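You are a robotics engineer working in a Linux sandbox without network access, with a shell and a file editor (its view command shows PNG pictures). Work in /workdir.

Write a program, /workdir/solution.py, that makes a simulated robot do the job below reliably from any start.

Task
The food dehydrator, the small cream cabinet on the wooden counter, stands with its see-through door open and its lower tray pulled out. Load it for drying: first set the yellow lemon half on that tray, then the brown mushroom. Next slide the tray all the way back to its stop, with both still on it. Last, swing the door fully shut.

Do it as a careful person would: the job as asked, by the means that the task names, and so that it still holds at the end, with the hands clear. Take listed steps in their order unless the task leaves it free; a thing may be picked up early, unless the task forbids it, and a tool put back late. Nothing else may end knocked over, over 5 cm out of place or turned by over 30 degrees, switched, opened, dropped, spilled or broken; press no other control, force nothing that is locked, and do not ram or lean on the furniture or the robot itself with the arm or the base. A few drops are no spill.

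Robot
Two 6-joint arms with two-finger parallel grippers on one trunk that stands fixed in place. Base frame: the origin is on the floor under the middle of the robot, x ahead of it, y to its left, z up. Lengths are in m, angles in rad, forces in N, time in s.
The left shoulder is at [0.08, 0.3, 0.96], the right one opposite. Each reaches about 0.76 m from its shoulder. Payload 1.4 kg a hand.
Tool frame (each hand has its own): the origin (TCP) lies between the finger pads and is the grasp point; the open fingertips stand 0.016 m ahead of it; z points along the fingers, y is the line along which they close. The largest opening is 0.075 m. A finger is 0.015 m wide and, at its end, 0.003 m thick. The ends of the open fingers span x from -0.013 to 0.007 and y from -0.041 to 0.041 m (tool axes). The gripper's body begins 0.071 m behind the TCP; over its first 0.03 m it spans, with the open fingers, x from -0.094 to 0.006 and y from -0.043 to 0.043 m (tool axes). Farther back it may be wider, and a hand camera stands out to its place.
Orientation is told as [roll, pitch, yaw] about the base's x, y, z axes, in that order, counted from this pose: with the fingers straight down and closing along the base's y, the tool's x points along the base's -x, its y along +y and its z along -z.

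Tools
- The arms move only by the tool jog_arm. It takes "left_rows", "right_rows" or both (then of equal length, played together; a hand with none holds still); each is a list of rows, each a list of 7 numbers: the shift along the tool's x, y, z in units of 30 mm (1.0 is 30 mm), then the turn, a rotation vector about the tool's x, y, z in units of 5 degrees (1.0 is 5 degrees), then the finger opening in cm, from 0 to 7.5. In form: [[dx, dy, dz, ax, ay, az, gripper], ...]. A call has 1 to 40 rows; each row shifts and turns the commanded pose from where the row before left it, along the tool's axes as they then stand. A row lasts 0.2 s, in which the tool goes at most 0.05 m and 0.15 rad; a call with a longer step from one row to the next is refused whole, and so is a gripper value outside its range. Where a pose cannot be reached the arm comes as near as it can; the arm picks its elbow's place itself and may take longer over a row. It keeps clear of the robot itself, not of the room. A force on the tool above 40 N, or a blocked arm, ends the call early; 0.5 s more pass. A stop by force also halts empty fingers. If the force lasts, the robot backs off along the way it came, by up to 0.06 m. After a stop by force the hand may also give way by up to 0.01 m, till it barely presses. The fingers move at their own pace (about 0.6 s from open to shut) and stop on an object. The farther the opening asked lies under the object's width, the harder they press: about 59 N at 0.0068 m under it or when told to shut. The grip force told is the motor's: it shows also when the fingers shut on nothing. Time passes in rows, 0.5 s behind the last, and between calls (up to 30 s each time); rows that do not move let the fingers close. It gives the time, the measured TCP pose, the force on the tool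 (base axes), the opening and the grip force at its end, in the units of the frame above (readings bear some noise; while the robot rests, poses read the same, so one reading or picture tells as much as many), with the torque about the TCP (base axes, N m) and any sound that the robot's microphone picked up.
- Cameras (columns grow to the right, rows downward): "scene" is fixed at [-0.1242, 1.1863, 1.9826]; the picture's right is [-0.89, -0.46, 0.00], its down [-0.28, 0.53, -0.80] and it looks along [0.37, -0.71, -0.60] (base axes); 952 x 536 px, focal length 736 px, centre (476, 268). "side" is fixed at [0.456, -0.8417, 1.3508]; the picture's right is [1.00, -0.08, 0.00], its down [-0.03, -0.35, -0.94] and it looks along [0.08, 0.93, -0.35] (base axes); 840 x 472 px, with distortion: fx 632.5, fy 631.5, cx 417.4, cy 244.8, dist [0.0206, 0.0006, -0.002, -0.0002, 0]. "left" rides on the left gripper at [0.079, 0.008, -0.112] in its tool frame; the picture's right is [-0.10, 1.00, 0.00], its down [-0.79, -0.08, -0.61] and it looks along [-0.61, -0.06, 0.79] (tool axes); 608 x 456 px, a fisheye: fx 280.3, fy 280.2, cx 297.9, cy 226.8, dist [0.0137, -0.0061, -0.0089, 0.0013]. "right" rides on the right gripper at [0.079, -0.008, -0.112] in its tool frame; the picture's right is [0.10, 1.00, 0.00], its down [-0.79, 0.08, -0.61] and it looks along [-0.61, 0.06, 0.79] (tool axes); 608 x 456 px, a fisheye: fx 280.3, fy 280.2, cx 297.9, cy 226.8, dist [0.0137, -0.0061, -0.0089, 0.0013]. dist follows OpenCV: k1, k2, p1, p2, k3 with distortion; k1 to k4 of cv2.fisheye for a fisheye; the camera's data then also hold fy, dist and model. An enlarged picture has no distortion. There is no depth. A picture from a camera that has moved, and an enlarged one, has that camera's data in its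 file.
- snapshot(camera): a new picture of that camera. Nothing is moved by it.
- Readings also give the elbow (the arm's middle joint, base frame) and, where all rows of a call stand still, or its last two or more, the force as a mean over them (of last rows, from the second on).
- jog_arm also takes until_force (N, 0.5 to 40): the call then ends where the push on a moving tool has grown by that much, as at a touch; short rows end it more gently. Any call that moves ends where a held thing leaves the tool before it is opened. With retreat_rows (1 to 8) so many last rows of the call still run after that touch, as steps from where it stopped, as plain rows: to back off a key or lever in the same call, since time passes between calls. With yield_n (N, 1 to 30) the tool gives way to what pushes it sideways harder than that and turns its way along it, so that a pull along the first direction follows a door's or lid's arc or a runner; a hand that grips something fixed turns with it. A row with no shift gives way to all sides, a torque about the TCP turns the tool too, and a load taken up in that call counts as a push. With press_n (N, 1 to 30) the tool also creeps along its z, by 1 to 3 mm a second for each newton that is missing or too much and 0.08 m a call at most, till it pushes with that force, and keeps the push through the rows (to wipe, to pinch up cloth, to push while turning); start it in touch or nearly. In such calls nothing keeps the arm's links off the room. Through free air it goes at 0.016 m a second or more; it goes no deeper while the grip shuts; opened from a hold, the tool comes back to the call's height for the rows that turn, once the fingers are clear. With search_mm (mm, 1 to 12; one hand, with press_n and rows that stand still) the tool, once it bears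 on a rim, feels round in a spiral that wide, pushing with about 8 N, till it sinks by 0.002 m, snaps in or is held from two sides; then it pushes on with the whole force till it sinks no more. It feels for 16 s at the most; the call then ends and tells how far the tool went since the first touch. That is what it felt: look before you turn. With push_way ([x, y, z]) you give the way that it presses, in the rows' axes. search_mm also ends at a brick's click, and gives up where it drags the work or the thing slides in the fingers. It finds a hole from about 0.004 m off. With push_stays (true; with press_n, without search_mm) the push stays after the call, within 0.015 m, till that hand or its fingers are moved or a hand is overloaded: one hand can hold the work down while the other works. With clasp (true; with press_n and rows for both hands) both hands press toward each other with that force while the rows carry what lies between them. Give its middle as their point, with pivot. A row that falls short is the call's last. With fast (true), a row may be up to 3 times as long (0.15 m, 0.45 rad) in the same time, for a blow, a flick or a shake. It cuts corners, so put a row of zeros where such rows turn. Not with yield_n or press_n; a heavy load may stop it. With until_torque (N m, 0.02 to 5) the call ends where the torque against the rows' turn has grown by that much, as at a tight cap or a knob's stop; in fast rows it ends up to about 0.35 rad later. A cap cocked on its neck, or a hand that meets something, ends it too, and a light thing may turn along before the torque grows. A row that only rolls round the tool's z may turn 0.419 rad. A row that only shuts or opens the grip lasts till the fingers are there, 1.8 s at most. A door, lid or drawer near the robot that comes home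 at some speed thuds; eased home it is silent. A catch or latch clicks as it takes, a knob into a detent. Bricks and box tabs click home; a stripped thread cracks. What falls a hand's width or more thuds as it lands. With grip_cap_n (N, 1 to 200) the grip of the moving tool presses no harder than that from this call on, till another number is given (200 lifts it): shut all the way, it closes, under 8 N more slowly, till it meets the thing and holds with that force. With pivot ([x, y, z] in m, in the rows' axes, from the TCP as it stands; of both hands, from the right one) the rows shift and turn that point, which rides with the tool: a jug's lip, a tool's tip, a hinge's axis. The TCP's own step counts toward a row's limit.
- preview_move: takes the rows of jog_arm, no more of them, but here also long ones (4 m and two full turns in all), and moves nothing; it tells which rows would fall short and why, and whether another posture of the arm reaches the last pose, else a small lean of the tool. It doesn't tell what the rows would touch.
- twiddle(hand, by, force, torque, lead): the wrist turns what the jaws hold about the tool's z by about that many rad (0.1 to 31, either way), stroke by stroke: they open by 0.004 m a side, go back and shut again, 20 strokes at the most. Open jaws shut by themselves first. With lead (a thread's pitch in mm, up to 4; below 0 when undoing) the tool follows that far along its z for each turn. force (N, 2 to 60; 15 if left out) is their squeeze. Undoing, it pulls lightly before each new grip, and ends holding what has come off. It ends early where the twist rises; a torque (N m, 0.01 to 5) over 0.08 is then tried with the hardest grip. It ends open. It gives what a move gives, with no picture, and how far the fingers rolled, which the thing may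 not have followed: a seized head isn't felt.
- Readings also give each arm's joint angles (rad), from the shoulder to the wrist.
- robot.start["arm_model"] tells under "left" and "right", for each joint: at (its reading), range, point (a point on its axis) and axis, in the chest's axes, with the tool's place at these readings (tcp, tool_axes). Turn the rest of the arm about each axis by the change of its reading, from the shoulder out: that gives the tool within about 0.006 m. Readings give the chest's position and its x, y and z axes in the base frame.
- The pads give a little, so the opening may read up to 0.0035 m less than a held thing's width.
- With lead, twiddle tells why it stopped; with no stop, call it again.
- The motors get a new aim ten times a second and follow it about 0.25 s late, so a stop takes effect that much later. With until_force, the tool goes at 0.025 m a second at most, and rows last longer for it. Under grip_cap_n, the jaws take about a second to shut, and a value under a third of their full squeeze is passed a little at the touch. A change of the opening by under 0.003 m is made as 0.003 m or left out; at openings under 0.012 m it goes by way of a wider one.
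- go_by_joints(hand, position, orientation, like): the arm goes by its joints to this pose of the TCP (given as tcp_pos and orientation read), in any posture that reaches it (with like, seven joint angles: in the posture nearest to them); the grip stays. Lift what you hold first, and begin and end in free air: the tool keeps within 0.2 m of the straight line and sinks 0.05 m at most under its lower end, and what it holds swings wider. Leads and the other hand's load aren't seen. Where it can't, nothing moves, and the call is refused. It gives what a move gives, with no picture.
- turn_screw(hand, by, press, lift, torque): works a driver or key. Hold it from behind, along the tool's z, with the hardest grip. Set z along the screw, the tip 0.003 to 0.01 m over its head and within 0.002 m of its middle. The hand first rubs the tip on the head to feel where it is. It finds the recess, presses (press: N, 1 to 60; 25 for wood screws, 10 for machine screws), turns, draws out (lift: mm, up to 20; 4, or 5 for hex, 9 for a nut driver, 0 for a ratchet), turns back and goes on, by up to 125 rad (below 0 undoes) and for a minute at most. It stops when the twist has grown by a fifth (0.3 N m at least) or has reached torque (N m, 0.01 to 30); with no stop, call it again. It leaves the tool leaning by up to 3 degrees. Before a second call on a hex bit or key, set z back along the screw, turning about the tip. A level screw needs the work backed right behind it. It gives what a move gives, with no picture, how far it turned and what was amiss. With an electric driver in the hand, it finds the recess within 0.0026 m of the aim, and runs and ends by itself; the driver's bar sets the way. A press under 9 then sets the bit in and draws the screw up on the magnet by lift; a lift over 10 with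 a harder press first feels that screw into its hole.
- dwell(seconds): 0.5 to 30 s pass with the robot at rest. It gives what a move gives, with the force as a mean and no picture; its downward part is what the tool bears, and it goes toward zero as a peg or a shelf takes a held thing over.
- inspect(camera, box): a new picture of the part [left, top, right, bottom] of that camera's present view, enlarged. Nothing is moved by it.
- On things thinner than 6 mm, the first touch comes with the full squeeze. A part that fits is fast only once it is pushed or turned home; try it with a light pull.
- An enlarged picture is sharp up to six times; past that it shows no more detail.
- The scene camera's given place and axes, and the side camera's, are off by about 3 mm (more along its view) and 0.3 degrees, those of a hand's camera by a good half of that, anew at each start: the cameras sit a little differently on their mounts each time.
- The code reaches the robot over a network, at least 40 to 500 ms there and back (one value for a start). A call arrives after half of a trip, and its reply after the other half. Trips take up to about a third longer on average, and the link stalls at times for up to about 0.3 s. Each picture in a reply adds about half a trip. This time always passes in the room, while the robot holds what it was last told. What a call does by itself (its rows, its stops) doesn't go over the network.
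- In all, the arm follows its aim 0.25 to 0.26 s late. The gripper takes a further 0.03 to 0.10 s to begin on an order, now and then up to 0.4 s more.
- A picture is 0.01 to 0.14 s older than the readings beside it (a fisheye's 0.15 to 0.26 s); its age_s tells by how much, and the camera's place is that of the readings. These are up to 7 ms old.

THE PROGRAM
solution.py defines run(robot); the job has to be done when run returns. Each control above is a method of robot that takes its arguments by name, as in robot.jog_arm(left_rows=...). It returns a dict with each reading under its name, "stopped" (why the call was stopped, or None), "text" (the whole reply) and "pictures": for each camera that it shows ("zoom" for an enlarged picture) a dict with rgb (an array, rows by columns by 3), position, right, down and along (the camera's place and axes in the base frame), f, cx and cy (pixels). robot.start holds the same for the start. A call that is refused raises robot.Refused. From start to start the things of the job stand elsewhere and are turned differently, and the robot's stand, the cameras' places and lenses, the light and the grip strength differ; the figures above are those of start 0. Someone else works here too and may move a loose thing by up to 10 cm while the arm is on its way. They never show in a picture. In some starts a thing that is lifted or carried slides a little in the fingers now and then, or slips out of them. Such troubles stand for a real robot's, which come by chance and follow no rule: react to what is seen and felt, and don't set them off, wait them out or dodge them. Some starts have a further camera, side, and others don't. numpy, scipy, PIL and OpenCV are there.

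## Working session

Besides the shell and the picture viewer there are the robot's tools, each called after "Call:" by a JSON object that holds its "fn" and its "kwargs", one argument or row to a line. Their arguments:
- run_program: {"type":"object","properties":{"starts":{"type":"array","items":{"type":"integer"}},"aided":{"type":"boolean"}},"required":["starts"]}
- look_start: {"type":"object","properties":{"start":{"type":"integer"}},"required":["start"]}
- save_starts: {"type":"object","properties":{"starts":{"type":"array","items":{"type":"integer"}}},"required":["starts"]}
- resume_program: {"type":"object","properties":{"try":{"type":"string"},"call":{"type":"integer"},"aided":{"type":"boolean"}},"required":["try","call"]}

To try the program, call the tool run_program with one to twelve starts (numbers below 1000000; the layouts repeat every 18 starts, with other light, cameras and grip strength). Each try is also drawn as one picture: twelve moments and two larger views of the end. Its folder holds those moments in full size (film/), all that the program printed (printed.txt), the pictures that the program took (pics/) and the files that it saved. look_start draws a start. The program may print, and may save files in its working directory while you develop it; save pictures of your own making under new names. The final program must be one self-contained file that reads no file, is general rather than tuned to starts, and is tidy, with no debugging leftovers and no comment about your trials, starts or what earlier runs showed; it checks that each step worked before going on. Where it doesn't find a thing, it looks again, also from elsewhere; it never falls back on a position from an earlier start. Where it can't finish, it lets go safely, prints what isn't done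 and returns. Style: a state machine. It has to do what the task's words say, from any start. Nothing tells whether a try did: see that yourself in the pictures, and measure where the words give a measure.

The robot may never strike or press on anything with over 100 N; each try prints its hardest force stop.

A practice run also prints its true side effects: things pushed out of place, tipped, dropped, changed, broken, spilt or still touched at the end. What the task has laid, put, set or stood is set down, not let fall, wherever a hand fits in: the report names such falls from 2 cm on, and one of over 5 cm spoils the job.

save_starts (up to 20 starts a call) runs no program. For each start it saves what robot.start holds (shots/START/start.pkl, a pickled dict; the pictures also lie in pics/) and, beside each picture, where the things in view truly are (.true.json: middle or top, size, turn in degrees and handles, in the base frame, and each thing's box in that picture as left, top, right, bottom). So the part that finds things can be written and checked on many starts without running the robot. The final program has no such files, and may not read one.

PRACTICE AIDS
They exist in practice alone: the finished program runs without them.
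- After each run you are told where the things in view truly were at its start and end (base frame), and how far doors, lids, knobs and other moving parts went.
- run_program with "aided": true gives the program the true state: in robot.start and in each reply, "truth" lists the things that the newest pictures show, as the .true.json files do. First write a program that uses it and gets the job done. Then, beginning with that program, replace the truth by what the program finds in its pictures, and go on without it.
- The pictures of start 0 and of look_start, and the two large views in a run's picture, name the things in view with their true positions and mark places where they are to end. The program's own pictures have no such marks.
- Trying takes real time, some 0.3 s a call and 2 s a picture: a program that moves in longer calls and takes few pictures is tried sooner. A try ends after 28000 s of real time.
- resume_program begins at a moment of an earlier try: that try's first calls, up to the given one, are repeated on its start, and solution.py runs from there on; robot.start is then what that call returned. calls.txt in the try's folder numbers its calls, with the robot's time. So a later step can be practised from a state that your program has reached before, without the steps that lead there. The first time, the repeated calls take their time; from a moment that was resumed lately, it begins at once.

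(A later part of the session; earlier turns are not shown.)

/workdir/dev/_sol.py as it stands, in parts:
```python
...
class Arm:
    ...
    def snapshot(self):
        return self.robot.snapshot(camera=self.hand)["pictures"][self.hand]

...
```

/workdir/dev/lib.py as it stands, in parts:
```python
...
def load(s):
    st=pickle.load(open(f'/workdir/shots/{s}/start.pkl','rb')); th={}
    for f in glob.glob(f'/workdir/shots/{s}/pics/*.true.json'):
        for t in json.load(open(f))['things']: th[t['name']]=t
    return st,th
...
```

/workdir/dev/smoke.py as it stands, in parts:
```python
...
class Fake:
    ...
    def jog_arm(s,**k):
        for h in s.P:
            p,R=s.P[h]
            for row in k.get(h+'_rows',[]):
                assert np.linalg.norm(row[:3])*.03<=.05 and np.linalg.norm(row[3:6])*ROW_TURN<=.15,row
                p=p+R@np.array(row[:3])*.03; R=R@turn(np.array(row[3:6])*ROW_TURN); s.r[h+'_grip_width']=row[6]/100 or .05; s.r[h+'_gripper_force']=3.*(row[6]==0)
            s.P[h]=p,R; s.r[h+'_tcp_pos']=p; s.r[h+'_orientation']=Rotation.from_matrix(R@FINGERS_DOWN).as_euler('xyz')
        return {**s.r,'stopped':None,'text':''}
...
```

```bash
cd /workdir/dev; cat > t_shut.py <<'E'
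import sys,glob,pickle,numpy as np
for d in sorted(glob.glob(f'/workdir/runs/{sys.argv[1]}_start*')):
    try: L=pickle.load(open(d+'/log.pkl','rb'))
    except Exception: continue
    for i,(n,k,r) in enumerate(L):
        if n=='jog_arm' and k.get('grip_cap_n') and k['grip_cap_n']<float(sys.argv[2]) and k['grip_cap_n']>float(sys.argv[3]):
            w0=[x[2]['right_grip_width'] for x in L[:i] if 'right_grip_width' in x[2]][-1]
            t0=[x[2]['time'] for x in L[:i] if 'right_grip_width' in x[2]][-1]
            seq=[(round(x[2]['right_grip_width']*1000,1),x[2]['right_gripper_force']) for x in L[i:i+12] if 'right_grip_width' in x[2]][:5]
            print(d.split('/')[-1],i,k['grip_cap_n'],round(w0*1000),round(r['time']-t0,1),seq)
E
python3 t_shut.py '01[2-6]' 3 0
```

```text
014_start0 82 1.8 75 3.7 [(47.0, 0.9), (47.0, 1.6), (47.0, 1.6), (47.0, 1.6), (47.0, 2.2)]
014_start1 43 1.8 75 3.2 [(45.2, 7.1), (45.3, 6.5), (45.3, 6.8), (45.3, 5.7), (45.3, 6.2)]
014_start11 39 1.8 64 2.8 [(48.2, 1.9), (48.2, 1.8), (48.2, 1.9), (48.2, 2.4), (48.2, 2.0)]
014_start17 61 1.8 64 2.9 [(44.8, 15.3), (44.9, 5.9), (44.9, 5.9), (44.9, 5.7), (44.9, 6.4)]
014_start23 38 1.8 75 3.4 [(47.3, 2.4), (47.3, 3.0), (47.3, 2.8), (47.3, 2.7), (47.1, 1.8)]
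014_start3 38 1.8 75 3.6 [(45.1, 5.9), (45.1, 6.4), (45.1, 6.2), (45.1, 6.2), (45.1, 6.2)]
014_start7 37 1.8 75 3.6 [(48.0, 1.0), (48.0, 1.3), (48.0, 1.1), (48.0, 1.3), (48.0, 0.8)]
015_start10 40 1.8 74 3.3 [(47.8, 2.1), (47.8, 1.7), (47.8, 2.0), (47.8, 1.7), (47.8, 1.9)]
015_start14 40 1.8 75 4.2 [(44.2, 12.6), (44.0, 5.4), (44.0, 5.7), (44.0, 6.2), (44.0, 5.4)]
015_start15 116 1.8 74 3.7 [(46.9, 2.4), (46.9, 2.4), (46.9, 2.1), (46.9, 2.0), (46.9, 2.5)]
015_start26 39 1.8 75 3.8 [(47.3, 2.3), (47.3, 2.3), (47.3, 3.0), (47.3, 2.9), (47.3, 2.8)]
015_start4 41 1.8 74 4.2 [(47.1, 3.5), (47.1, 3.5), (47.1, 3.6), (47.1, 3.6), (47.1, 3.0)]
015_start6 39 1.8 75 3.1 [(48.2, 1.2), (48.2, 1.0), (31.9, 0.0), (12.0, 0.1), (0.0, 11.5)]
015_start6 61 1.8 75 3.4 [(45.1, 1.3), (45.1, 1.1), (45.1, 2.0), (45.1, 1.0), (45.1, 2.0)]
016_start19 55 1.8 74 3.2 [(46.8, 2.0), (46.8, 1.7), (46.8, 1.7), (46.8, 1.7), (46.8, 2.1)]
016_start20 40 1.8 75 3.4 [(48.2, 1.7), (48.2, 1.1), (48.2, 1.9), (48.2, 1.9), (48.2, 1.7)]
016_start27 40 1.8 75 3.9 [(48.3, 1.6), (48.3, 1.5), (48.3, 1.2), (48.3, 1.0), (48.3, 1.2)]
016_start30 46 1.8 75 3.6 [(47.3, 3.1), (47.3, 3.6), (47.3, 3.0), (47.3, 2.6), (47.3, 3.1)]
016_start31 40 1.8 75 4.0 [(47.6, 1.7), (47.6, 2.2), (47.6, 2.2), (47.6, 2.1), (47.6, 2.7)]
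016_start34 44 1.8 75 3.8 [(48.3, 0.9), (40.3, 14.7), (39.3, 5.8), (39.3, 5.5), (39.3, 6.1)]
016_start35 39 1.8 64 3.0 [(44.6, 5.5), (45.6, 5.8), (45.6, 6.0), (45.6, 5.5), (45.6, 5.8)]
016_start41 40 1.8 75 4.1 [(47.4, 2.7), (47.4, 2.9), (47.4, 2.6), (47.4, 2.6), (47.4, 2.6)]
```

```bash
cd /workdir/dev; sed -n '42,50p' ../runs/016_start34/calls.txt | cut -c1-200; python3 - <<'E'
import pickle,numpy as np
L=pickle.load(open('/workdir/runs/016_start34/log.pkl','rb'))
for i in (44,45,47):
    n,k,r=L[i]; print(i,n,{a:(np.array(b).round(3).tolist() if 'rows' not in a else len(b)) for a,b in k.items()}); print(r['text'][:900]); print()
print(np.array(L[45][1]['right_rows']).round(3).tolist())
E
cat x_touch.py | head -40; ls ../runs/013_start5 ../runs/012_start5
```

```text
42 101.2 s jog_arm
43 101.5 s snapshot
44 105.0 s jog_arm
45 108.7 s jog_arm
46 109.0 s snapshot
47 121.0 s jog_arm
48 121.4 s snapshot
49 124.1 s jog_arm
50 125.5 s jog_arm
44 jog_arm {'right_rows': 3, 'grip_cap_n': 1.8}
time: 105.0
left_tcp_pos: [0.3979, 0.3007, 0.8858]
left_orientation: [-0.007, -0.003, -0.002]
left_wrist_force: [0.8, -0.7, 0.1]
left_mean force: [-0.03, 0.04, 0.02]
left_wrist_torque: [-0.01, -0.01, 0.0]
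left_grip_width: 0.075
left_gripper_force: 0.1
left_joint angles: [-0.003, 0.466, 0.0, 1.627, 1.047, 1.564, -0.005]
left_elbow: [0.1981, 0.3011, 1.196]
right_tcp_pos: [0.616, -0.388, 0.9229]
right_orientation: [0.044, -0.949, -0.265]
right_wrist_force: [-1.9, 0.4, 1.2]
right_mean force: [-3.43, 0.5, 0.19]
right_wrist_torque: [-0.01, 0.04, -0.02]
right_grip_width: 0.0483
right_gripper_force: 0.9
right_joint angles: [-0.147, 0.545, 0.0, 1.621, 0.026, 1.623, 0.068]
right_elbow: [0.2151, -0.3229, 1.186]
right joints allow a turn about the tool's z of: [1.92, -2.094]
chest position: [-0.0, -0.0, 0.9601]
chest axes: [[1.0, 0.0, 0.0], [0.0, 1.0, 0.0], [0.0, 0.0, 1.0]]

45 jog_arm {'right_rows': 10}
time: 108.7
left_tcp_pos: [0.3979, 0.3007, 0.8858]
left_orientation: [-0.007, -0.003, -0.002]
left_wrist_force: [0.6, -0.3, -0.5]
left_wrist_torque: [0.01, 0.01, 0.01]
left_grip_width: 0.075
left_gripper_force: 0.0
left_joint angles: [-0.003, 0.466, 0.0, 1.627, 1.047, 1.564, -0.005]
left_elbow: [0.1981, 0.3011, 1.196]
right_tcp_pos: [0.5891, -0.3854, 0.95]
right_orientation: [0.04, -0.941, -0.261]
right_wrist_force: [3.0, 1.4, -2.8]
right_wrist_torque: [0.01, -0.06, -0.1]
right_grip_width: 0.0403
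right_gripper_force: 14.7
right_joint angles: [-0.15, 0.415, 0.0, 1.695, 0.089, 1.62, 0.065]
right_elbow: [0.185, -0.3191, 1.2011]
right joints allow a turn about the tool's z of: [1.92, -2.094]
chest position: [-0.0, -0.0, 0.9601]
chest axes: [[1.0, 0.0, 0.0], [0.0, 1.0, 0.0], [0.0, 0.0, 1.0]]

47 jog_arm {'right_rows': 31}
time: 121.0
left_tcp_pos: [0.3979, 0.3007, 0.8858]
left_orientation: [-0.007, -0.003, -0.002]
left_wrist_force: [0.7, 0.4, 0.0]
left_wrist_torque: [0.03, 0.02, 0.02]
left_grip_width: 0.075
left_gripper_force: 0.1
left_joint angles: [-0.003, 0.466, 0.0, 1.627, 1.047, 1.564, -0.005]
left_elbow: [0.1981, 0.3011, 1.196]
right_tcp_pos: [0.6574, -0.1075, 0.9969]
right_orientation: [0.038, -0.954, 0.217]
right_wrist_force: [-7.0, -1.8, -2.2]
right_wrist_torque: [0.01, -0.06, -0.05]
right_grip_width: 0.0393
right_gripper_force: 5.8
right_joint angles: [0.319, 0.782, 0.0, 0.932, 0.473, 1.614, 0.059]
right_elbow: [0.2561, -0.235, 1.1471]
right joints allow a turn about the tool's z of: [1.92, -2.094]
chest position: [-0.0, -0.0, 0.9601]
chest axes: [[1.0, 0.0, 0.0], [0.0, 1.0, 0.0], [0.0, 0.0, 1.0]]

[[-0.357, -0.046, -0.331, -0.008, -0.148, 0.027, 0.0], [-0.111, 0.002, -0.095, -0.026, -0.04, 0.003, 0.0], [0.208, -0.02, -0.143, 0.012, 0.167, -0.009, 0.0], [-0.024, -0.005, -0.155, 0.0, -0.0, -0.0, 0.0], [-0.024, -0.005, -0.155, 0.0, -0.0, -0.0, 0.0], [-0.024, -0.005, -0.155, 0.0, -0.0, -0.0, 0.0], [-0.024, -0.005, -0.155, 0.0, -0.0, -0.0, 0.0], [-0.024, -0.005, -0.155, 0.0, -0.0, -0.0, 0.0], [-0.024, -0.005, -0.155, 0.0, -0.0, -0.0, 0.0], [0.0, 0.0, 0.0, 0.0, 0.0, 0.0, 0.0]]

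import pickle
def run(robot):
    np.set_printoptions(precision=1,suppress=True,linewidth=200)
    th={t['name']:t for t in robot.start['truth']}
    cab=Cabinet(np.array(th['dehydrator door']['pivot'])-HINGE,0.0,0.16,np.radians(108))
    rd=dict(robot.start); arm=Arm(robot,'right',rd); log=[]
    fixed=cab.shell()+cab.tray()+cab.tray(True)+cab.door()+[cab.dial(),cab.counter()]
    things=[Post(np.array(t['centre'][:2]+[.9]),.03,t['size'][2]) for n,t in th.items() if 'size' in t and 'centre' in t and 'dehy' not in n]
    def to(p,yaw,tilt,roll=0):
        goal=(np.array(p),tool_axes(*np.radians([yaw,tilt,roll])))
        arm.go(plan_path(arm,goal,arm.opening,fixed+things),FREE)
    def sight(tag):
        pic=arm.snapshot(); a=arm.pose(); out=arm.sight(arm.view(pic),cab); b=arm.pose()
        log.append((tag,dict(rd,truth=None),pic))
        print(tag,out is not None,'innov',(b[0]-a[0])*1000,np.degrees(rotvec(b[1]@a[1].T)),'off',(b[0]-arm.reading()[0])*1000,'j',np.degrees(arm.errors[:6]))
    to(cab.point([-.30,-.26,.17]),10,42); sight('survey')
    to(cab.point([-.22,-.1,.12]),30,55); sight('b')
    to(cab.point([-.19,-.08,.075]),20,72,-60); sight('c')
    to(cab.point([-.19,-.08,.075]),20,72,60); sight('d')
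    for tilt in (62,35):
        p=cab.point([-.06,-.22,.045 if tilt>50 else .032])
        to(p,12,tilt); sight('low')
        axes=arm.pose()[1]
        for k in range(9):
            arm.jog([np.r_[-0.003*UP@axes/ROW_SHIFT,0,0,0],np.zeros(6),np.zeros(6)])
            q,Q=arm.pose(); print('  ',tilt,'z',round((q[2]-.9)*1000,1),'tilt',np.degrees(np.arccos(-Q[2,2])).round(1),'F',rd['right_wrist_force'],rd['right_wrist_torque'][1],end=';')
        print(); sight('down')
        arm.follow([(p,axes)],CAREFUL)
    pickle.dump(log,open('log.pkl','wb'))
../runs/012_start5:
calls.txt
film
film.png
pics
printed.txt
solution.py

../runs/013_start5:
calls.txt
film
film.png
pics
printed.txt
solution.py
```

```bash
cd /workdir/dev; cat > ../solution.py <<'E'
import numpy as np
ROWS=[[-0.357, -0.046, -0.331, -0.008, -0.148, 0.027], [-0.111, 0.002, -0.095, -0.026, -0.04, 0.003], [0.208, -0.02, -0.143, 0.012, 0.167, -0.009]]+[[-0.024, -0.005, -0.155, 0.0, -0.0, -0.0]]*6+[[0]*6]
def run(robot):
    def show(tag,r): 
        t=[x for x in r.get('truth') or [] if x['name']=='mushroom']
        print(tag,r['time'],r['right_grip_width'],r['right_gripper_force'],r['right_tcp_pos'],t and (t[0]['centre'],t[0].get('tilt')),r['stopped'],r.get('heard'))
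        return r
    r=show('start',robot.dwell(seconds=0.5))
    w=r['right_grip_width']*100-0.3
    r=show('hold',robot.jog_arm(right_rows=[[0]*6+[w]]*2))
    r=show('lift',robot.jog_arm(right_rows=[x+[w] for x in ROWS]))
    for i in range(4):
        show('wait',robot.dwell(seconds=0.5))
    print([x for x in robot.snapshot(camera='right')['truth'] if x['name']=='mushroom'])
E
```

```text
(no output)
```

Call:
{"fn": "resume_program", "kwargs": {
  "try": "016_start34",
  "call": 44,
  "aided": true
}}

```text
start 34: the program ran to its end; ended at 116 s after 8 calls; force stops 0; side effects: mushroom is still touched; picture: runs/017_start34/film.png
truly, at the start (base frame, m): lemon half middle [0.594, -0.238, 0.915], turned -14.0 degrees; lower dehydrator tray mesh top [0.74, -0.02, 0.943], turned -90.0 degrees; mushroom middle [0.624, -0.394, 0.922], turned -92.0 degrees; lower dehydrator tray middle [0.737, -0.02, 0.943], slid to 0.16 (shut 0.0, open 0.17); dehydrator door middle [0.626, 0.161, 1.0], turned to 108.0 degrees (shut 0.0, open 110.0); tumble dryer start button middle [0.551, 0.365, 0.76], slid to -0.0 (shut 0.0, open 0.002); tumble dryer power button middle [0.551, 0.47, 0.76], slid to -0.0 (shut 0.0, open 0.002); empty ginger ale can middle [0.65, -0.522, 0.944], turned -90.0 degrees; tumble dryer program dial middle [0.543, 0.625, 0.776], turned to 0.0 degrees (shut 0.0, open 315.0); empty lemonade can middle [0.66, -0.607, 0.944], turned -90.0 degrees
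truly, at the end (base frame, m): lemon half middle [0.697, -0.007, 0.959], turned 4.0 degrees; lower dehydrator tray mesh top [0.74, -0.02, 0.943], turned -90.0 degrees; mushroom middle [0.6, -0.389, 0.95], turned -91.0 degrees; lower dehydrator tray middle [0.738, -0.02, 0.943], slid to 0.1598 (shut 0.0, open 0.17); dehydrator door middle [0.626, 0.161, 1.0], turned to 108.0 degrees (shut 0.0, open 110.0); empty ginger ale can middle [0.65, -0.522, 0.944], turned -90.0 degrees; tumble dryer start button middle [0.551, 0.365, 0.76], slid to -0.0 (shut 0.0, open 0.002); empty lemonade can middle [0.66, -0.607, 0.944], turned -90.0 degrees; tumble dryer power button middle [0.551, 0.47, 0.76], slid to -0.0 (shut 0.0, open 0.002); dehydrator dial middle [0.759, -0.11, 1.13], turned to 0.0 degrees (shut 0.0, open 180.0); tumble dryer program dial middle [0.543, 0.625, 0.776], turned to 0.0 degrees (shut 0.0, open 315.0); rechargeable battery middle [0.73, -0.737, 0.907], turned -90.0 degrees; charger switch middle [0.858, -0.7, 0.927], turned to -7.0 degrees (shut -7.0, open 7.0); battery charger middle [0.895, -0.67, 0.915], turned -90.0 degrees; rechargeable battery middle [0.742, -0.777, 0.907], turned -81.0 degrees; left charger contact middle [0.932, -0.645, 0.931], slid to -0.0 (shut 0.0, open 0.007)
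truly, parts that move: lower dehydrator tray slides from 0 (shut) to 170 (open) mm: 160 at the start, 159.8 to 160 on the way, 159.8 at the end; dehydrator door turns from 0 (shut) to 110 (open) degrees: 108 at the start, 108 to 108 on the way, 108 at the end; tumble dryer start button slides from 0 (shut) to 2 (open) mm: -0 at the start, -0 to -0 on the way, -0 at the end; tumble dryer power button slides from 0 (shut) to 2 (open) mm: -0 at the start, -0 to -0 on the way, -0 at the end; tumble dryer program dial turns from 0 (shut) to 315 (open) degrees: 0 at the start, 0 to 0 on the way, 0 at the end; dehydrator dial turns from 0 (shut) to 180 (open) degrees: 0 at the start, 0 to 0 on the way, 0 at the end; upper dehydrator tray slides from 0 (shut) to 170 (open) mm: 0 at the start, 0 to 0 on the way, 0 at the end; charger switch turns from -7 (shut) to 7 (open) degrees: -7 at the start, -7 to -7 on the way, -7 at the end
start 106.3 0.0483 1.0 [0.6163, -0.3878, 0.9228] ([0.624, -0.393, 0.922], 0) None None
hold 107.5 0.0483 1.0 [0.6163, -0.3878, 0.9228] ([0.624, -0.393, 0.922], 0) None None
lift 110.3 0.0483 1.2 [0.5922, -0.384, 0.9516] ([0.6, -0.389, 0.95], 1) None None
wait 111.6 0.0483 1.5 [0.5922, -0.384, 0.9516] ([0.6, -0.389, 0.95], 1) None None
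wait 113.0 0.0483 0.9 [0.5921, -0.384, 0.9516] ([0.6, -0.389, 0.95], 1) None None
wait 114.2 0.0483 1.3 [0.5921, -0.384, 0.9515] ([0.6, -0.389, 0.95], 1) None None
wait 115.6 0.0483 1.1 [0.592, -0.384, 0.9515] ([0.6, -0.389, 0.95], 1) None None
[{'name': 'mushroom', 'centre': [0.6, -0.389, 0.95], 'size': [0.05, 0.05, 0.044], 'yaw': -91.0, 'tilt': 1, 'foot_top_z': [0.928, 0.973]}]
```

```bash
cd /workdir/dev; cat > ../solution.py <<'E'
import numpy as np
ROWS=[[-0.357, -0.046, -0.331, -0.008, -0.148, 0.027], [-0.111, 0.002, -0.095, -0.026, -0.04, 0.003], [0.208, -0.02, -0.143, 0.012, 0.167, -0.009]]+[[-0.024, -0.005, -0.155, 0.0, -0.0, -0.0]]*6+[[0]*6]
def run(robot):
    def show(tag,r): 
        t=[x for x in r.get('truth') or [] if x['name']=='mushroom']
        print(tag,r['time'],r['right_grip_width'],r['right_gripper_force'],r['right_tcp_pos'],t and (t[0]['centre'],t[0].get('tilt')),r['stopped'],r.get('heard'))
        return r
    r=show('start',robot.dwell(seconds=0.5))
    w=0
    r=show('hold',robot.jog_arm(right_rows=[[0]*6+[w]]*2))
    r=show('lift',robot.jog_arm(right_rows=[x+[w] for x in ROWS]))
    for i in range(4):
        show('wait',robot.dwell(seconds=0.5))
E
```

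```text
(no output)
```

Call:
{"fn": "resume_program", "kwargs": {
  "try": "016_start34",
  "call": 44,
  "aided": true
}}

```text
start 34: the program ran to its end; ended at 116 s after 7 calls; force stops 0; side effects: mushroom is still touched; picture: runs/018_start34/film.png
truly, at the start (base frame, m): lemon half middle [0.594, -0.238, 0.915], turned -14.0 degrees; lower dehydrator tray mesh top [0.74, -0.02, 0.943], turned -90.0 degrees; mushroom middle [0.624, -0.394, 0.922], turned -92.0 degrees; lower dehydrator tray middle [0.737, -0.02, 0.943], slid to 0.16 (shut 0.0, open 0.17); dehydrator door middle [0.626, 0.161, 1.0], turned to 108.0 degrees (shut 0.0, open 110.0); tumble dryer start button middle [0.551, 0.365, 0.76], slid to -0.0 (shut 0.0, open 0.002); tumble dryer power button middle [0.551, 0.47, 0.76], slid to -0.0 (shut 0.0, open 0.002); empty ginger ale can middle [0.65, -0.522, 0.944], turned -90.0 degrees; tumble dryer program dial middle [0.543, 0.625, 0.776], turned to 0.0 degrees (shut 0.0, open 315.0); empty lemonade can middle [0.66, -0.607, 0.944], turned -90.0 degrees
truly, at the end (base frame, m): lemon half middle [0.697, -0.007, 0.959], turned 4.0 degrees; lower dehydrator tray mesh top [0.74, -0.02, 0.943], turned -90.0 degrees; mushroom middle [0.6, -0.389, 0.95], turned -91.0 degrees; lower dehydrator tray middle [0.738, -0.02, 0.943], slid to 0.1598 (shut 0.0, open 0.17); dehydrator door middle [0.626, 0.161, 1.0], turned to 108.0 degrees (shut 0.0, open 110.0); empty ginger ale can middle [0.65, -0.522, 0.944], turned -90.0 degrees; tumble dryer start button middle [0.551, 0.365, 0.76], slid to -0.0 (shut 0.0, open 0.002); empty lemonade can middle [0.66, -0.607, 0.944], turned -90.0 degrees; tumble dryer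 power button middle [0.551, 0.47, 0.76], slid to -0.0 (shut 0.0, open 0.002); dehydrator dial middle [0.759, -0.11, 1.13], turned to 0.0 degrees (shut 0.0, open 180.0); tumble dryer program dial middle [0.543, 0.625, 0.776], turned to 0.0 degrees (shut 0.0, open 315.0); rechargeable battery middle [0.73, -0.737, 0.907], turned -90.0 degrees; charger switch middle [0.858, -0.7, 0.927], turned to -7.0 degrees (shut -7.0, open 7.0); battery charger middle [0.895, -0.67, 0.915], turned -90.0 degrees; rechargeable battery middle [0.742, -0.777, 0.907], turned -81.0 degrees; left charger contact middle [0.932, -0.645, 0.931], slid to -0.0 (shut 0.0, open 0.007)
truly, parts that move: lower dehydrator tray slides from 0 (shut) to 170 (open) mm: 160 at the start, 159.8 to 160 on the way, 159.8 at the end; dehydrator door turns from 0 (shut) to 110 (open) degrees: 108 at the start, 108 to 108 on the way, 108 at the end; tumble dryer start button slides from 0 (shut) to 2 (open) mm: -0 at the start, -0 to -0 on the way, -0 at the end; tumble dryer power button slides from 0 (shut) to 2 (open) mm: -0 at the start, -0 to -0 on the way, -0 at the end; tumble dryer program dial turns from 0 (shut) to 315 (open) degrees: 0 at the start, 0 to 0 on the way, 0 at the end; dehydrator dial turns from 0 (shut) to 180 (open) degrees: 0 at the start, 0 to 0 on the way, 0 at the end; charger switch turns from -7 (shut) to 7 (open) degrees: -7 at the start, -7 to -7 on the way, -7 at the end; left charger contact slides from 0 (shut) to 7 (open) mm: -0 at the start, -0 to -0 on the way, -0 at the end
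start 106.3 0.0483 1.0 [0.6163, -0.3878, 0.9228] ([0.624, -0.393, 0.922], 0) None None
hold 107.5 0.0483 1.0 [0.6163, -0.3878, 0.9228] ([0.624, -0.393, 0.922], 0) None None
lift 110.3 0.0483 1.2 [0.5922, -0.384, 0.9516] ([0.6, -0.389, 0.95], 1) None None
wait 111.6 0.0483 1.5 [0.5922, -0.384, 0.9516] ([0.6, -0.389, 0.95], 1) None None
wait 113.0 0.0483 0.9 [0.5921, -0.384, 0.9516] ([0.6, -0.389, 0.95], 1) None None
wait 114.2 0.0483 1.3 [0.5921, -0.384, 0.9515] ([0.6, -0.389, 0.95], 1) None None
wait 115.6 0.0483 1.1 [0.592, -0.384, 0.9515] ([0.6, -0.389, 0.95], 1) None None
```

```bash
cd /workdir/dev; python3 - <<'E'
import pickle
L=pickle.load(open('/workdir/runs/016_start34/log.pkl','rb'))
open('../solution.py','w').write(f'''
ROWS={L[45][1]['right_rows']}
def run(robot):
    def show(tag,r): 
        t=[x for x in r.get('truth') or [] if x['name']=='mushroom']
        print(tag,r['time'],r['right_grip_width'],r['right_gripper_force'],r['right_tcp_pos'],t and (t[0]['centre'],t[0].get('tilt')),r['stopped'],r.get('heard'))
        return r
    w=0
    r=show('lift',robot.jog_arm(right_rows=[x[:6]+[w] for x in ROWS]))
    for i in range(2):
        show('wait',robot.dwell(seconds=0.5))
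''')
E
```

```text
(no output)
```

Call:
{"fn": "resume_program", "kwargs": {
  "try": "016_start34",
  "call": 44,
  "aided": true
}}

```text
start 34: the program ran to its end; ended at 111 s after 3 calls; force stops 0; side effects: mushroom is still touched; picture: runs/019_start34/film.png
truly, at the start (base frame, m): lemon half middle [0.594, -0.238, 0.915], turned -14.0 degrees; lower dehydrator tray mesh top [0.74, -0.02, 0.943], turned -90.0 degrees; mushroom middle [0.624, -0.394, 0.922], turned -92.0 degrees; lower dehydrator tray middle [0.737, -0.02, 0.943], slid to 0.16 (shut 0.0, open 0.17); dehydrator door middle [0.626, 0.161, 1.0], turned to 108.0 degrees (shut 0.0, open 110.0); tumble dryer start button middle [0.551, 0.365, 0.76], slid to -0.0 (shut 0.0, open 0.002); tumble dryer power button middle [0.551, 0.47, 0.76], slid to -0.0 (shut 0.0, open 0.002); empty ginger ale can middle [0.65, -0.522, 0.944], turned -90.0 degrees; tumble dryer program dial middle [0.543, 0.625, 0.776], turned to 0.0 degrees (shut 0.0, open 315.0); empty lemonade can middle [0.66, -0.607, 0.944], turned -90.0 degrees
truly, at the end (base frame, m): lemon half middle [0.697, -0.007, 0.959], turned 4.0 degrees; lower dehydrator tray mesh top [0.74, -0.02, 0.943], turned -90.0 degrees; mushroom middle [0.6, -0.389, 0.95], turned -92.0 degrees; lower dehydrator tray middle [0.738, -0.02, 0.943], slid to 0.1598 (shut 0.0, open 0.17); dehydrator door middle [0.626, 0.161, 1.0], turned to 108.0 degrees (shut 0.0, open 110.0); empty ginger ale can middle [0.65, -0.522, 0.944], turned -90.0 degrees; tumble dryer start button middle [0.551, 0.365, 0.76], slid to -0.0 (shut 0.0, open 0.002); empty lemonade can middle [0.66, -0.607, 0.944], turned -90.0 degrees; tumble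 dryer power button middle [0.551, 0.47, 0.76], slid to -0.0 (shut 0.0, open 0.002); dehydrator dial middle [0.759, -0.11, 1.13], turned to 0.0 degrees (shut 0.0, open 180.0); tumble dryer program dial middle [0.543, 0.625, 0.776], turned to 0.0 degrees (shut 0.0, open 315.0); rechargeable battery middle [0.73, -0.737, 0.907], turned -90.0 degrees; charger switch middle [0.858, -0.7, 0.927], turned to -7.0 degrees (shut -7.0, open 7.0); battery charger middle [0.895, -0.67, 0.915], turned -90.0 degrees; rechargeable battery middle [0.742, -0.777, 0.907], turned -81.0 degrees; left charger contact middle [0.932, -0.645, 0.931], slid to -0.0 (shut 0.0, open 0.007)
truly, parts that move: lower dehydrator tray slides from 0 (shut) to 170 (open) mm: 160 at the start, 159.8 to 160 on the way, 159.8 at the end; dehydrator door turns from 0 (shut) to 110 (open) degrees: 108 at the start, 108 to 108 on the way, 108 at the end; tumble dryer start button slides from 0 (shut) to 2 (open) mm: -0 at the start, -0 to -0 on the way, -0 at the end; tumble dryer power button slides from 0 (shut) to 2 (open) mm: -0 at the start, -0 to -0 on the way, -0 at the end; tumble dryer program dial turns from 0 (shut) to 315 (open) degrees: 0 at the start, 0 to 0 on the way, 0 at the end; dehydrator dial turns from 0 (shut) to 180 (open) degrees: 0 at the start, 0 to 0 on the way, 0 at the end; charger switch turns from -7 (shut) to 7 (open) degrees: -7 at the start, -7 to -7 on the way, -7 at the end; left charger contact slides from 0 (shut) to 7 (open) mm: -0 at the start, -0 to -0 on the way, -0 at the end
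lift 107.8 0.0483 1.0 [0.5915, -0.3852, 0.9512] ([0.6, -0.389, 0.95], 2) None None
wait 109.1 0.0483 1.5 [0.5915, -0.3852, 0.9512] ([0.6, -0.389, 0.95], 2) None None
wait 110.5 0.0483 1.4 [0.5914, -0.3852, 0.9512] ([0.6, -0.389, 0.95], 2) None None
```

```bash
cd /workdir/dev; python3 - <<'E'
import pickle
L=pickle.load(open('/workdir/runs/016_start34/log.pkl','rb'))
open('../solution.py','w').write(f'''
import numpy as np, time
ROWS={L[45][1]['right_rows']}
def run(robot):
    last=[None]
    def show(tag,r,force=False): 
        t=[x for x in r.get('truth') or [] if x['name']=='mushroom']
        rel=t and ((np.array(t[0]['centre'])-r['right_tcp_pos'])*1000).round().tolist()
        if force or abs(r['right_grip_width']-last[0])>0.0002 or r.get('heard') or r['stopped']:
            print(tag,r['time'],r['right_grip_width'],r['right_gripper_force'],rel,t and t[0].get('tilt'),r['stopped'],r.get('heard'))
        last[0]=r['right_grip_width']
        return r
    w=4.53
    up=[x[:6] for x in ROWS]
    down=[[-v for v in x] for x in up[::-1]]
    time.sleep(0.9)
    for k in range(14):
        r=show('lift',robot.jog_arm(right_rows=[x+[w] for x in up]),k==0)
        r=show('side',robot.jog_arm(right_rows=[[0,0.3,0,0,0,0,w]]*8))
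        r=show('back',robot.jog_arm(right_rows=[[0,-0.3,0,0,0,0,w]]*8))
        r=show('down',robot.jog_arm(right_rows=[x+[w] for x in down]),k==13)
''')
E
```

```text
(no output)
```

Call:
{"fn": "resume_program", "kwargs": {
  "try": "016_start34",
  "call": 44,
  "aided": true
}}

```text
start 34: the program ran to its end; ended at 252 s after 56 calls; force stops 0; side effects: none; picture: runs/020_start34/film.png
truly, at the start (base frame, m): lemon half middle [0.594, -0.238, 0.915], turned -14.0 degrees; lower dehydrator tray mesh top [0.74, -0.02, 0.943], turned -90.0 degrees; mushroom middle [0.624, -0.394, 0.922], turned -92.0 degrees; lower dehydrator tray middle [0.737, -0.02, 0.943], slid to 0.16 (shut 0.0, open 0.17); dehydrator door middle [0.626, 0.161, 1.0], turned to 108.0 degrees (shut 0.0, open 110.0); tumble dryer start button middle [0.551, 0.365, 0.76], slid to -0.0 (shut 0.0, open 0.002); tumble dryer power button middle [0.551, 0.47, 0.76], slid to -0.0 (shut 0.0, open 0.002); empty ginger ale can middle [0.65, -0.522, 0.944], turned -90.0 degrees; tumble dryer program dial middle [0.543, 0.625, 0.776], turned to 0.0 degrees (shut 0.0, open 315.0); empty lemonade can middle [0.66, -0.607, 0.944], turned -90.0 degrees
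truly, at the end (base frame, m): lemon half middle [0.697, -0.007, 0.959], turned 4.0 degrees; lower dehydrator tray mesh top [0.74, -0.02, 0.943], turned -90.0 degrees; mushroom middle [0.598, -0.34, 0.92], turned -28.0 degrees; lower dehydrator tray middle [0.738, -0.02, 0.943], slid to 0.1598 (shut 0.0, open 0.17); dehydrator door middle [0.626, 0.161, 1.0], turned to 108.0 degrees (shut 0.0, open 110.0); empty ginger ale can middle [0.65, -0.522, 0.944], turned -90.0 degrees; empty lemonade can middle [0.66, -0.607, 0.944], turned -90.0 degrees; tumble dryer start button middle [0.551, 0.365, 0.76], slid to -0.0 (shut 0.0, open 0.002); tumble dryer power button middle [0.551, 0.47, 0.76], slid to -0.0 (shut 0.0, open 0.002); rechargeable battery middle [0.73, -0.737, 0.907], turned -90.0 degrees; charger switch middle [0.858, -0.7, 0.927], turned to -7.0 degrees (shut -7.0, open 7.0); tumble dryer program dial middle [0.543, 0.625, 0.776], turned to 0.0 degrees (shut 0.0, open 315.0); rechargeable battery middle [0.742, -0.777, 0.907], turned -81.0 degrees; battery charger middle [0.895, -0.67, 0.915], turned -90.0 degrees; left charger contact middle [0.932, -0.645, 0.931], slid to -0.0 (shut 0.0, open 0.007); dehydrator dial middle [0.759, -0.11, 1.13], turned to 0.0 degrees (shut 0.0, open 180.0)
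truly, parts that move: lower dehydrator tray slides from 0 (shut) to 170 (open) mm: 160 at the start, 159.8 to 160 on the way, 159.8 at the end; dehydrator door turns from 0 (shut) to 110 (open) degrees: 108 at the start, 108 to 108 on the way, 108 at the end; tumble dryer start button slides from 0 (shut) to 2 (open) mm: -0 at the start, -0 to -0 on the way, -0 at the end; tumble dryer power button slides from 0 (shut) to 2 (open) mm: -0 at the start, -0 to -0 on the way, -0 at the end; tumble dryer program dial turns from 0 (shut) to 315 (open) degrees: 0 at the start, 0 to 0 on the way, 0 at the end; dehydrator dial turns from 0 (shut) to 180 (open) degrees: 0 at the start, 0 to 0 on the way, 0 at the end; charger switch turns from -7 (shut) to 7 (open) degrees: -7 at the start, -7 to -7 on the way, -7 at the end; left charger contact slides from 0 (shut) to 7 (open) mm: -0 at the start, -0 to -0 on the way, -0 at the end
lift 108.7 0.0483 1.0 [8.0, -4.0, -2.0] 2 None None
side 120.8 0.044 0.0 [-6.0, -1.0, -31.0] 70 stopped in row 5 (right hand): the held thing left the tool; the commanded pose is now the measured one None
down 251.7 0.044 0.0 [-13.0, 83.0, 1.0] 53 None None
```

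```bash
cd /workdir/dev; python3 t_shut.py '01[2-6]' 5 3; grep -h "BLOCKED" ../runs/01[456]_start*/dev.txt | cut -c1-120
```

```text
014_start0 15 4.5 75 3.3 [(53.8, 3.4), (53.8, 4.0), (29.4, 0.0), (0.0, 10.9), (0.0, 10.8)]
014_start0 32 4.5 75 3.3 [(54.1, 4.6), (54.1, 4.4), (27.2, 0.0), (0.6, 0.0), (0.6, 0.0)]
014_start0 54 4.5 75 3.3 [(54.7, 4.4), (54.7, 4.2), (54.7, 4.4), (54.7, 4.7), (54.7, 3.9)]
014_start1 21 4.5 71 2.4 [(54.2, 5.5), (54.2, 4.5), (54.1, 4.5), (54.1, 5.5), (54.1, 5.2)]
014_start11 15 4.5 75 3.2 [(54.8, 3.5), (54.8, 3.4), (54.8, 2.9), (54.8, 2.9), (54.8, 3.5)]
014_start17 27 4.5 75 3.2 [(54.0, 4.8), (54.0, 5.1), (54.0, 4.5), (54.0, 4.4), (54.0, 4.5)]
014_start23 15 4.5 75 2.8 [(54.7, 4.3), (54.7, 3.9), (54.7, 3.8), (54.7, 3.8), (54.7, 4.3)]
014_start3 15 4.5 75 3.4 [(54.0, 4.8), (54.0, 4.3), (54.0, 4.9), (54.0, 4.9), (54.0, 4.7)]
014_start7 15 4.5 75 3.2 [(53.8, 4.3), (53.8, 4.3), (53.8, 4.0), (53.8, 4.1), (53.8, 4.3)]
015_start10 17 4.5 75 2.9 [(54.5, 6.0), (54.5, 5.2), (54.5, 5.4), (54.5, 5.3), (54.5, 5.4)]
015_start14 17 4.5 75 4.1 [(53.0, 6.8), (53.0, 6.2), (53.0, 6.3), (53.0, 6.4), (53.0, 6.0)]
015_start15 29 4.5 75 3.4 [(51.1, 5.2), (50.6, 3.1), (27.1, 0.0), (0.0, 28.7), (0.0, 28.9)]
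015_start15 47 4.5 75 3.5 [(51.5, 3.7), (41.2, 0.1), (13.1, 0.1), (0.0, 6.1), (75.0, 0.0)]
015_start15 68 4.5 75 4.6 [(20.7, 0.1), (70.6, 0.0), (70.6, 0.0), (70.6, 0.0), (74.5, 0.1)]
015_start15 93 4.5 74 3.8 [(51.5, 7.1), (51.5, 6.8), (51.5, 7.0), (51.5, 6.8), (51.5, 6.8)]
015_start26 17 4.5 71 2.9 [(52.9, 8.8), (52.9, 8.2), (52.9, 8.9), (52.9, 9.0), (52.9, 9.1)]
015_start4 18 4.5 75 3.8 [(54.7, 3.3), (54.7, 3.3), (54.7, 3.0), (54.7, 2.8), (54.7, 2.8)]
015_start6 17 4.5 75 2.8 [(54.0, 5.3), (54.0, 5.0), (54.0, 4.9), (54.0, 4.9), (54.0, 5.1)]
016_start19 27 4.5 71 2.4 [(55.6, 2.2), (55.6, 3.0), (55.6, 3.1), (55.6, 3.2), (55.6, 2.3)]
016_start20 17 4.5 75 3.0 [(54.3, 4.6), (54.3, 4.1), (54.3, 4.0), (54.3, 4.0), (54.3, 4.1)]
016_start27 17 4.5 75 3.7 [(53.1, 6.2), (53.3, 7.3), (53.3, 7.4), (53.3, 7.2), (53.3, 7.4)]
016_start30 24 4.5 75 2.9 [(54.8, 3.8), (54.8, 4.4), (54.8, 5.0), (54.8, 4.5), (54.8, 4.3)]
016_start31 17 4.5 75 3.6 [(55.0, 4.1), (55.0, 5.3), (55.0, 4.6), (55.0, 4.9), (55.0, 4.4)]
016_start34 17 4.5 75 3.5 [(54.5, 5.8), (54.5, 6.0), (54.5, 6.6), (54.5, 6.9), (54.5, 6.2)]
016_start35 17 4.5 75 2.7 [(55.2, 4.0), (55.2, 3.8), (55.2, 4.2), (55.2, 3.6), (55.2, 4.1)]
016_start41 17 4.5 75 3.8 [(54.9, 3.7), (54.9, 3.8), (54.9, 3.7), (54.9, 4.2), (54.9, 3.7)]
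   BLOCKED the right arm: stopped in row 5 (right hand): the held thing left the tool; the commanded pose is now the mea
   BLOCKED the right arm: stopped in row 15 (right hand): the held thing left the tool; the commanded pose is now the me
   BLOCKED the right arm: stopped in row 1 (right hand): the held thing left the tool; the commanded pose is now the mea
   BLOCKED the right arm: stopped in row 11 (right hand): the held thing left the tool; the commanded pose is now the me
   BLOCKED the right arm: stopped in row 16 (right hand): the held thing left the tool; the commanded pose is now the me
```

```bash
cd /workdir/runs; for r in 010 011 012 013; do echo "== $r"; grep -v '^$' ${r}_start5/solution.py | tail -22 | cut -c1-170; cut -c1-220 ${r}_start5/printed.txt | head -24; done
```

```text
== 010
import numpy as np
def run(robot):
    def g(w,n=1,row=[0]*6,**k):
        r=robot.jog_arm(right_rows=[list(row)+[w/10]]*n,**k); return f"{r['right_grip_width']*1000:.1f}/{r['right_gripper_force']}{'!' if r['stopped'] else ''}"
    for cap,start in ((1,62),(1.5,62),(2,62),(2,75),(2,56),(2.5,62)):
        out=[]
        for i in range(12):
            g(start); out.append(g(0,2,grip_cap_n=cap))
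        print(cap,start,' '.join(out))
    g(62)
1 62 47.3/2.8 47.0/2.8 45.7/5.8 46.2/1.3 46.5/1.7 46.5/0.8 46.0/1.5 46.2/1.7 44.2/5.1 46.5/1.1 46.0/1.8 46.2/1.3
1.5 62 45.0/3.2 46.2/1.3 46.5/1.0 46.7/1.6 46.0/1.5 44.2/6.0 46.5/1.1 45.2/2.8 44.2/5.7 46.5/1.2 46.7/0.8 43.5/8.1
2 62 44.0/7.3 46.2/1.7 42.8/13.6 43.0/6.0 43.2/5.4 44.0/3.3 44.0/3.7 43.2/5.2 44.7/2.2 44.2/3.2 44.2/4.2 44.0/2.9
2 75 45.2/2.0 45.2/2.2 45.2/1.9 45.2/1.7 45.2/1.3 45.5/1.1 45.5/1.1 45.2/1.6 45.2/1.7 45.2/1.5 45.2/1.8 45.2/1.6
2 56 44.0/3.9 44.0/3.3 44.5/2.6 43.0/6.2 44.5/2.9 44.2/2.7 44.0/3.3 44.5/2.9 44.2/2.8 44.0/4.0 44.5/3.2 43.0/7.1
2.5 62 44.0/3.8 44.7/3.0 43.0/6.0 44.0/3.9 44.0/3.4 44.0/3.2 44.0/3.9 44.5/2.6 45.0/2.0 43.0/5.7 44.0/4.2 44.5/3.0
== 011
import numpy as np
def run(robot):
    def g(w,n=1,row=[0]*6,**k):
        r=robot.jog_arm(right_rows=[list(row)+[w/10]]*n,**k); return f"{r['right_grip_width']*1000:.1f}/{r['right_gripper_force']}{'!' if r['stopped'] else ''}"
    g(62,grip_cap_n=200)
    for to,start in ((47,62),(46,62),(46,75),(46,52),(45,62)):
        out=[]
        for i in range(10):
            g(start); out.append(g(to,2))
        print(to,start,' '.join(out))
    g(62)
47 62 47.3/2.3 46.0/4.8! 47.5/1.6 46.5/4.3! 46.2/4.6! 45.0/7.3! 47.5/2.0 46.0/4.3! 47.5/1.8 46.0/4.0!
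46 62 46.7/3.0 46.5/3.9 45.7/0.0! 45.7/0.0 45.7/0.2 45.7/0.1 45.7/0.1 45.7/0.0 45.7/0.1 45.7/0.1
46 75 45.7/0.1 45.7/0.1 45.7/0.0 45.7/0.1 45.7/0.1 45.7/0.0 45.7/0.1 45.7/0.1 45.7/0.0 45.7/0.0
46 52 45.7/0.0 45.7/0.0 45.7/0.1 45.7/0.1 45.7/0.1 45.7/0.0 45.7/0.2 45.7/0.2 45.7/0.1 45.7/0.1
45 62 44.7/0.1 44.7/0.1 44.7/0.0 44.7/0.1 44.7/0.1 44.7/0.1 44.7/0.0 44.7/0.1 44.7/0.1 44.7/0.1
== 012
import numpy as np
def run(robot):
    def g(w,n=1,row=[0]*6,**k):
        r=robot.jog_arm(right_rows=[list(row)+[w/10]]*n,**k); return f"{r['right_grip_width']*1000:.1f}/{r['right_gripper_force']}{'!' if r['stopped'] else ''}"
    for cap,start in ((3,72),(4,75),(5,72),(4,72)):
        out=[]
        for i in range(14):
            g(start); out.append(g(0,2,grip_cap_n=cap))
        print(cap,start,' '.join(out))
    g(72)
3 72 55.0/4.7 53.5/5.7 56.3/2.3 54.8/6.1 56.0/1.6 55.0/5.1 54.8/6.2 56.3/1.5 54.0/8.5 56.5/2.0 54.2/8.0 55.3/4.7 56.3/2.5 56.5/1.9
4 75 56.0/2.7 55.3/5.6 55.5/4.7 55.5/5.6 55.5/4.1 55.3/4.7 55.5/5.2 55.3/5.2 55.5/4.8 55.5/5.3 55.5/5.1 55.5/4.7 56.3/3.7 55.5/4.9
5 72 54.2/6.7 56.3/3.0 55.5/5.1 56.3/3.7 55.5/5.3 56.3/3.2 55.5/5.1 54.5/8.3 55.3/6.0 55.0/6.5 55.5/4.8 54.5/7.3 53.5/4.8 55.5/4.4
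4 72 55.5/5.1 54.5/8.4 56.5/2.9 55.5/5.3 54.5/8.1 55.5/4.4 54.5/7.6 54.2/6.9 54.5/8.5 56.3/3.2 56.8/2.3 56.3/2.9 55.5/5.6 56.3/3.6
== 013
import numpy as np
from scipy.spatial.transform import Rotation as Rt
def run(robot):
    S={}
    def jog(rows,**k): S.update(robot.jog_arm(right_rows=[list(map(float,r)) for r in rows],**k))
    def R(): return Rt.from_euler('xyz',S['right_orientation']).as_matrix()@np.diag([-1,1,-1.])
    def mv(d,w,n=4): jog([[*(np.array(d)@R()/0.03/n),0,0,0,w]]*n)
    def pics():
        r=robot.snapshot(camera='right'); print([(t['name'],t['centre'],t.get('tilt'),t.get('yaw')) for t in r['truth'] if t['name'] in('mushroom',)])
    jog([[0]*6+[0]]*2,grip_cap_n=2); print(S['right_grip_width'],S['right_gripper_force'])
    mv([0,0,0.05],0); pics()
    jog([[0,0,0,0,0,1,0]]*6); pics()
    jog([[0]*6+[7.5]]*2); jog([[0,0,0,0,0,-1,7.5]]*6); pics()
    mv([-0.08,0,0.0],7.5); pics()
    mv([-0.06,0,0.09],7.5,6); pics()
    robot.snapshot(camera='scene'); robot.snapshot(camera='side')
0.0473 2.7
[('mushroom', [0.568, -0.245, 0.961], 1, 51.0)]
[('mushroom', [0.569, -0.243, 0.964], 25, 33.0)]
[('mushroom', [0.575, -0.25, 0.92], 45, 25.0)]
[('mushroom', [0.575, -0.25, 0.92], 45, 25.0)]
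[('mushroom', [0.575, -0.25, 0.92], 45, 25.0)]
```

```bash
cd /workdir/dev; cat > ../solution.py <<'E'
def run(robot):
    def g(ws,**k):
        r=robot.jog_arm(right_rows=[[0]*6+[w/10] for w in ws],**k); return f"{r['right_grip_width']*1000:.1f}/{r['right_gripper_force']}{'!' if r['stopped'] else ''}"
    g([75],grip_cap_n=1.8)
    for cap,pre,seq in ((1.8,52,[46,46]),(1.8,58,[55,52,49,46,46]),(1.8,52,[49,49,46,46]),(1.8,52,[44,44]),(1.8,56,[53,50,47,44,44])):
        out=[]
        for i in range(8):
            g([62]); a=g([pre]); out.append(g(seq,grip_cap_n=cap))
        print(cap,pre,a,seq,' '.join(out))
    g([70])
E
```

```text
(no output)
```

Call:
{"fn": "resume_program", "kwargs": {
  "try": "016_start34",
  "call": 43
}}

```text
start 34: the program ran to its end; ended at 273 s after 122 calls; force stops 0; side effects: none; picture: runs/021_start34/film.png
truly, at the start (base frame, m): lemon half middle [0.594, -0.238, 0.915], turned -14.0 degrees; lower dehydrator tray mesh top [0.74, -0.02, 0.943], turned -90.0 degrees; mushroom middle [0.624, -0.394, 0.922], turned -92.0 degrees; lower dehydrator tray middle [0.737, -0.02, 0.943], slid to 0.16 (shut 0.0, open 0.17); dehydrator door middle [0.626, 0.161, 1.0], turned to 108.0 degrees (shut 0.0, open 110.0); tumble dryer start button middle [0.551, 0.365, 0.76], slid to -0.0 (shut 0.0, open 0.002); tumble dryer power button middle [0.551, 0.47, 0.76], slid to -0.0 (shut 0.0, open 0.002); empty ginger ale can middle [0.65, -0.522, 0.944], turned -90.0 degrees; tumble dryer program dial middle [0.543, 0.625, 0.776], turned to 0.0 degrees (shut 0.0, open 315.0); empty lemonade can middle [0.66, -0.607, 0.944], turned -90.0 degrees
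truly, at the end (base frame, m): lemon half middle [0.697, -0.007, 0.959], turned 4.0 degrees; lower dehydrator tray mesh top [0.74, -0.02, 0.943], turned -90.0 degrees; mushroom middle [0.626, -0.394, 0.922], turned -89.0 degrees; lower dehydrator tray middle [0.738, -0.02, 0.943], slid to 0.1598 (shut 0.0, open 0.17); dehydrator door middle [0.626, 0.161, 1.0], turned to 108.0 degrees (shut 0.0, open 110.0); empty ginger ale can middle [0.65, -0.522, 0.944], turned -90.0 degrees; tumble dryer start button middle [0.551, 0.365, 0.76], slid to -0.0 (shut 0.0, open 0.002); empty lemonade can middle [0.66, -0.607, 0.944], turned -90.0 degrees; tumble dryer power button middle [0.551, 0.47, 0.76], slid to -0.0 (shut 0.0, open 0.002); rechargeable battery middle [0.73, -0.737, 0.907], turned -90.0 degrees; tumble dryer program dial middle [0.543, 0.625, 0.776], turned to 0.0 degrees (shut 0.0, open 315.0); dehydrator dial middle [0.759, -0.11, 1.13], turned to 0.0 degrees (shut 0.0, open 180.0); charger switch middle [0.858, -0.7, 0.927], turned to -7.0 degrees (shut -7.0, open 7.0); battery charger middle [0.895, -0.67, 0.915], turned -90.0 degrees; rechargeable battery middle [0.742, -0.777, 0.907], turned -81.0 degrees; left charger contact middle [0.932, -0.645, 0.931], slid to -0.0 (shut 0.0, open 0.007)
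truly, parts that move: lower dehydrator tray slides from 0 (shut) to 170 (open) mm: 160 at the start, 159.8 to 160 on the way, 159.8 at the end; dehydrator door turns from 0 (shut) to 110 (open) degrees: 108 at the start, 108 to 108 on the way, 108 at the end; tumble dryer start button slides from 0 (shut) to 2 (open) mm: -0 at the start, -0 to -0 on the way, -0 at the end; tumble dryer power button slides from 0 (shut) to 2 (open) mm: -0 at the start, -0 to -0 on the way, -0 at the end; tumble dryer program dial turns from 0 (shut) to 315 (open) degrees: 0 at the start, 0 to 0 on the way, 0 at the end; dehydrator dial turns from 0 (shut) to 180 (open) degrees: 0 at the start, 0 to 0 on the way, 0 at the end; upper dehydrator tray slides from 0 (shut) to 170 (open) mm: 0 at the start, 0 to 0 on the way, 0 at the end; charger switch turns from -7 (shut) to 7 (open) degrees: -7 at the start, -7 to -7 on the way, -7 at the end
1.8 52 52.5/0.0 [46, 46] 47.5/2.1 45.5/6.8! 45.7/5.8! 48.0/1.7 45.0/7.6! 47.5/1.7 45.5/6.0! 45.5/5.6!
1.8 58 58.5/0.0 [55, 52, 49, 46, 46] 46.2/4.0 45.5/6.1! 46.2/3.7 45.5/5.9! 47.5/0.9 47.0/2.0 46.5/2.7 46.2/3.5
1.8 52 52.0/0.1 [49, 49, 46, 46] 46.0/4.1! 45.2/6.1! 45.5/5.2 46.7/2.3 47.0/2.2 45.7/4.2! 45.0/7.0 45.2/6.1!
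1.8 52 52.5/0.1 [44, 44] 46.5/2.5 45.0/6.9 45.0/5.4 47.0/1.0 45.7/3.3 47.0/0.8 46.5/2.0 46.0/3.5
1.8 56 54.8/0.1 [53, 50, 47, 44, 44] 45.7/3.8 44.7/5.8 46.2/2.6 46.0/3.4 46.2/2.3 46.0/3.4 45.7/4.1 46.0/2.8
```

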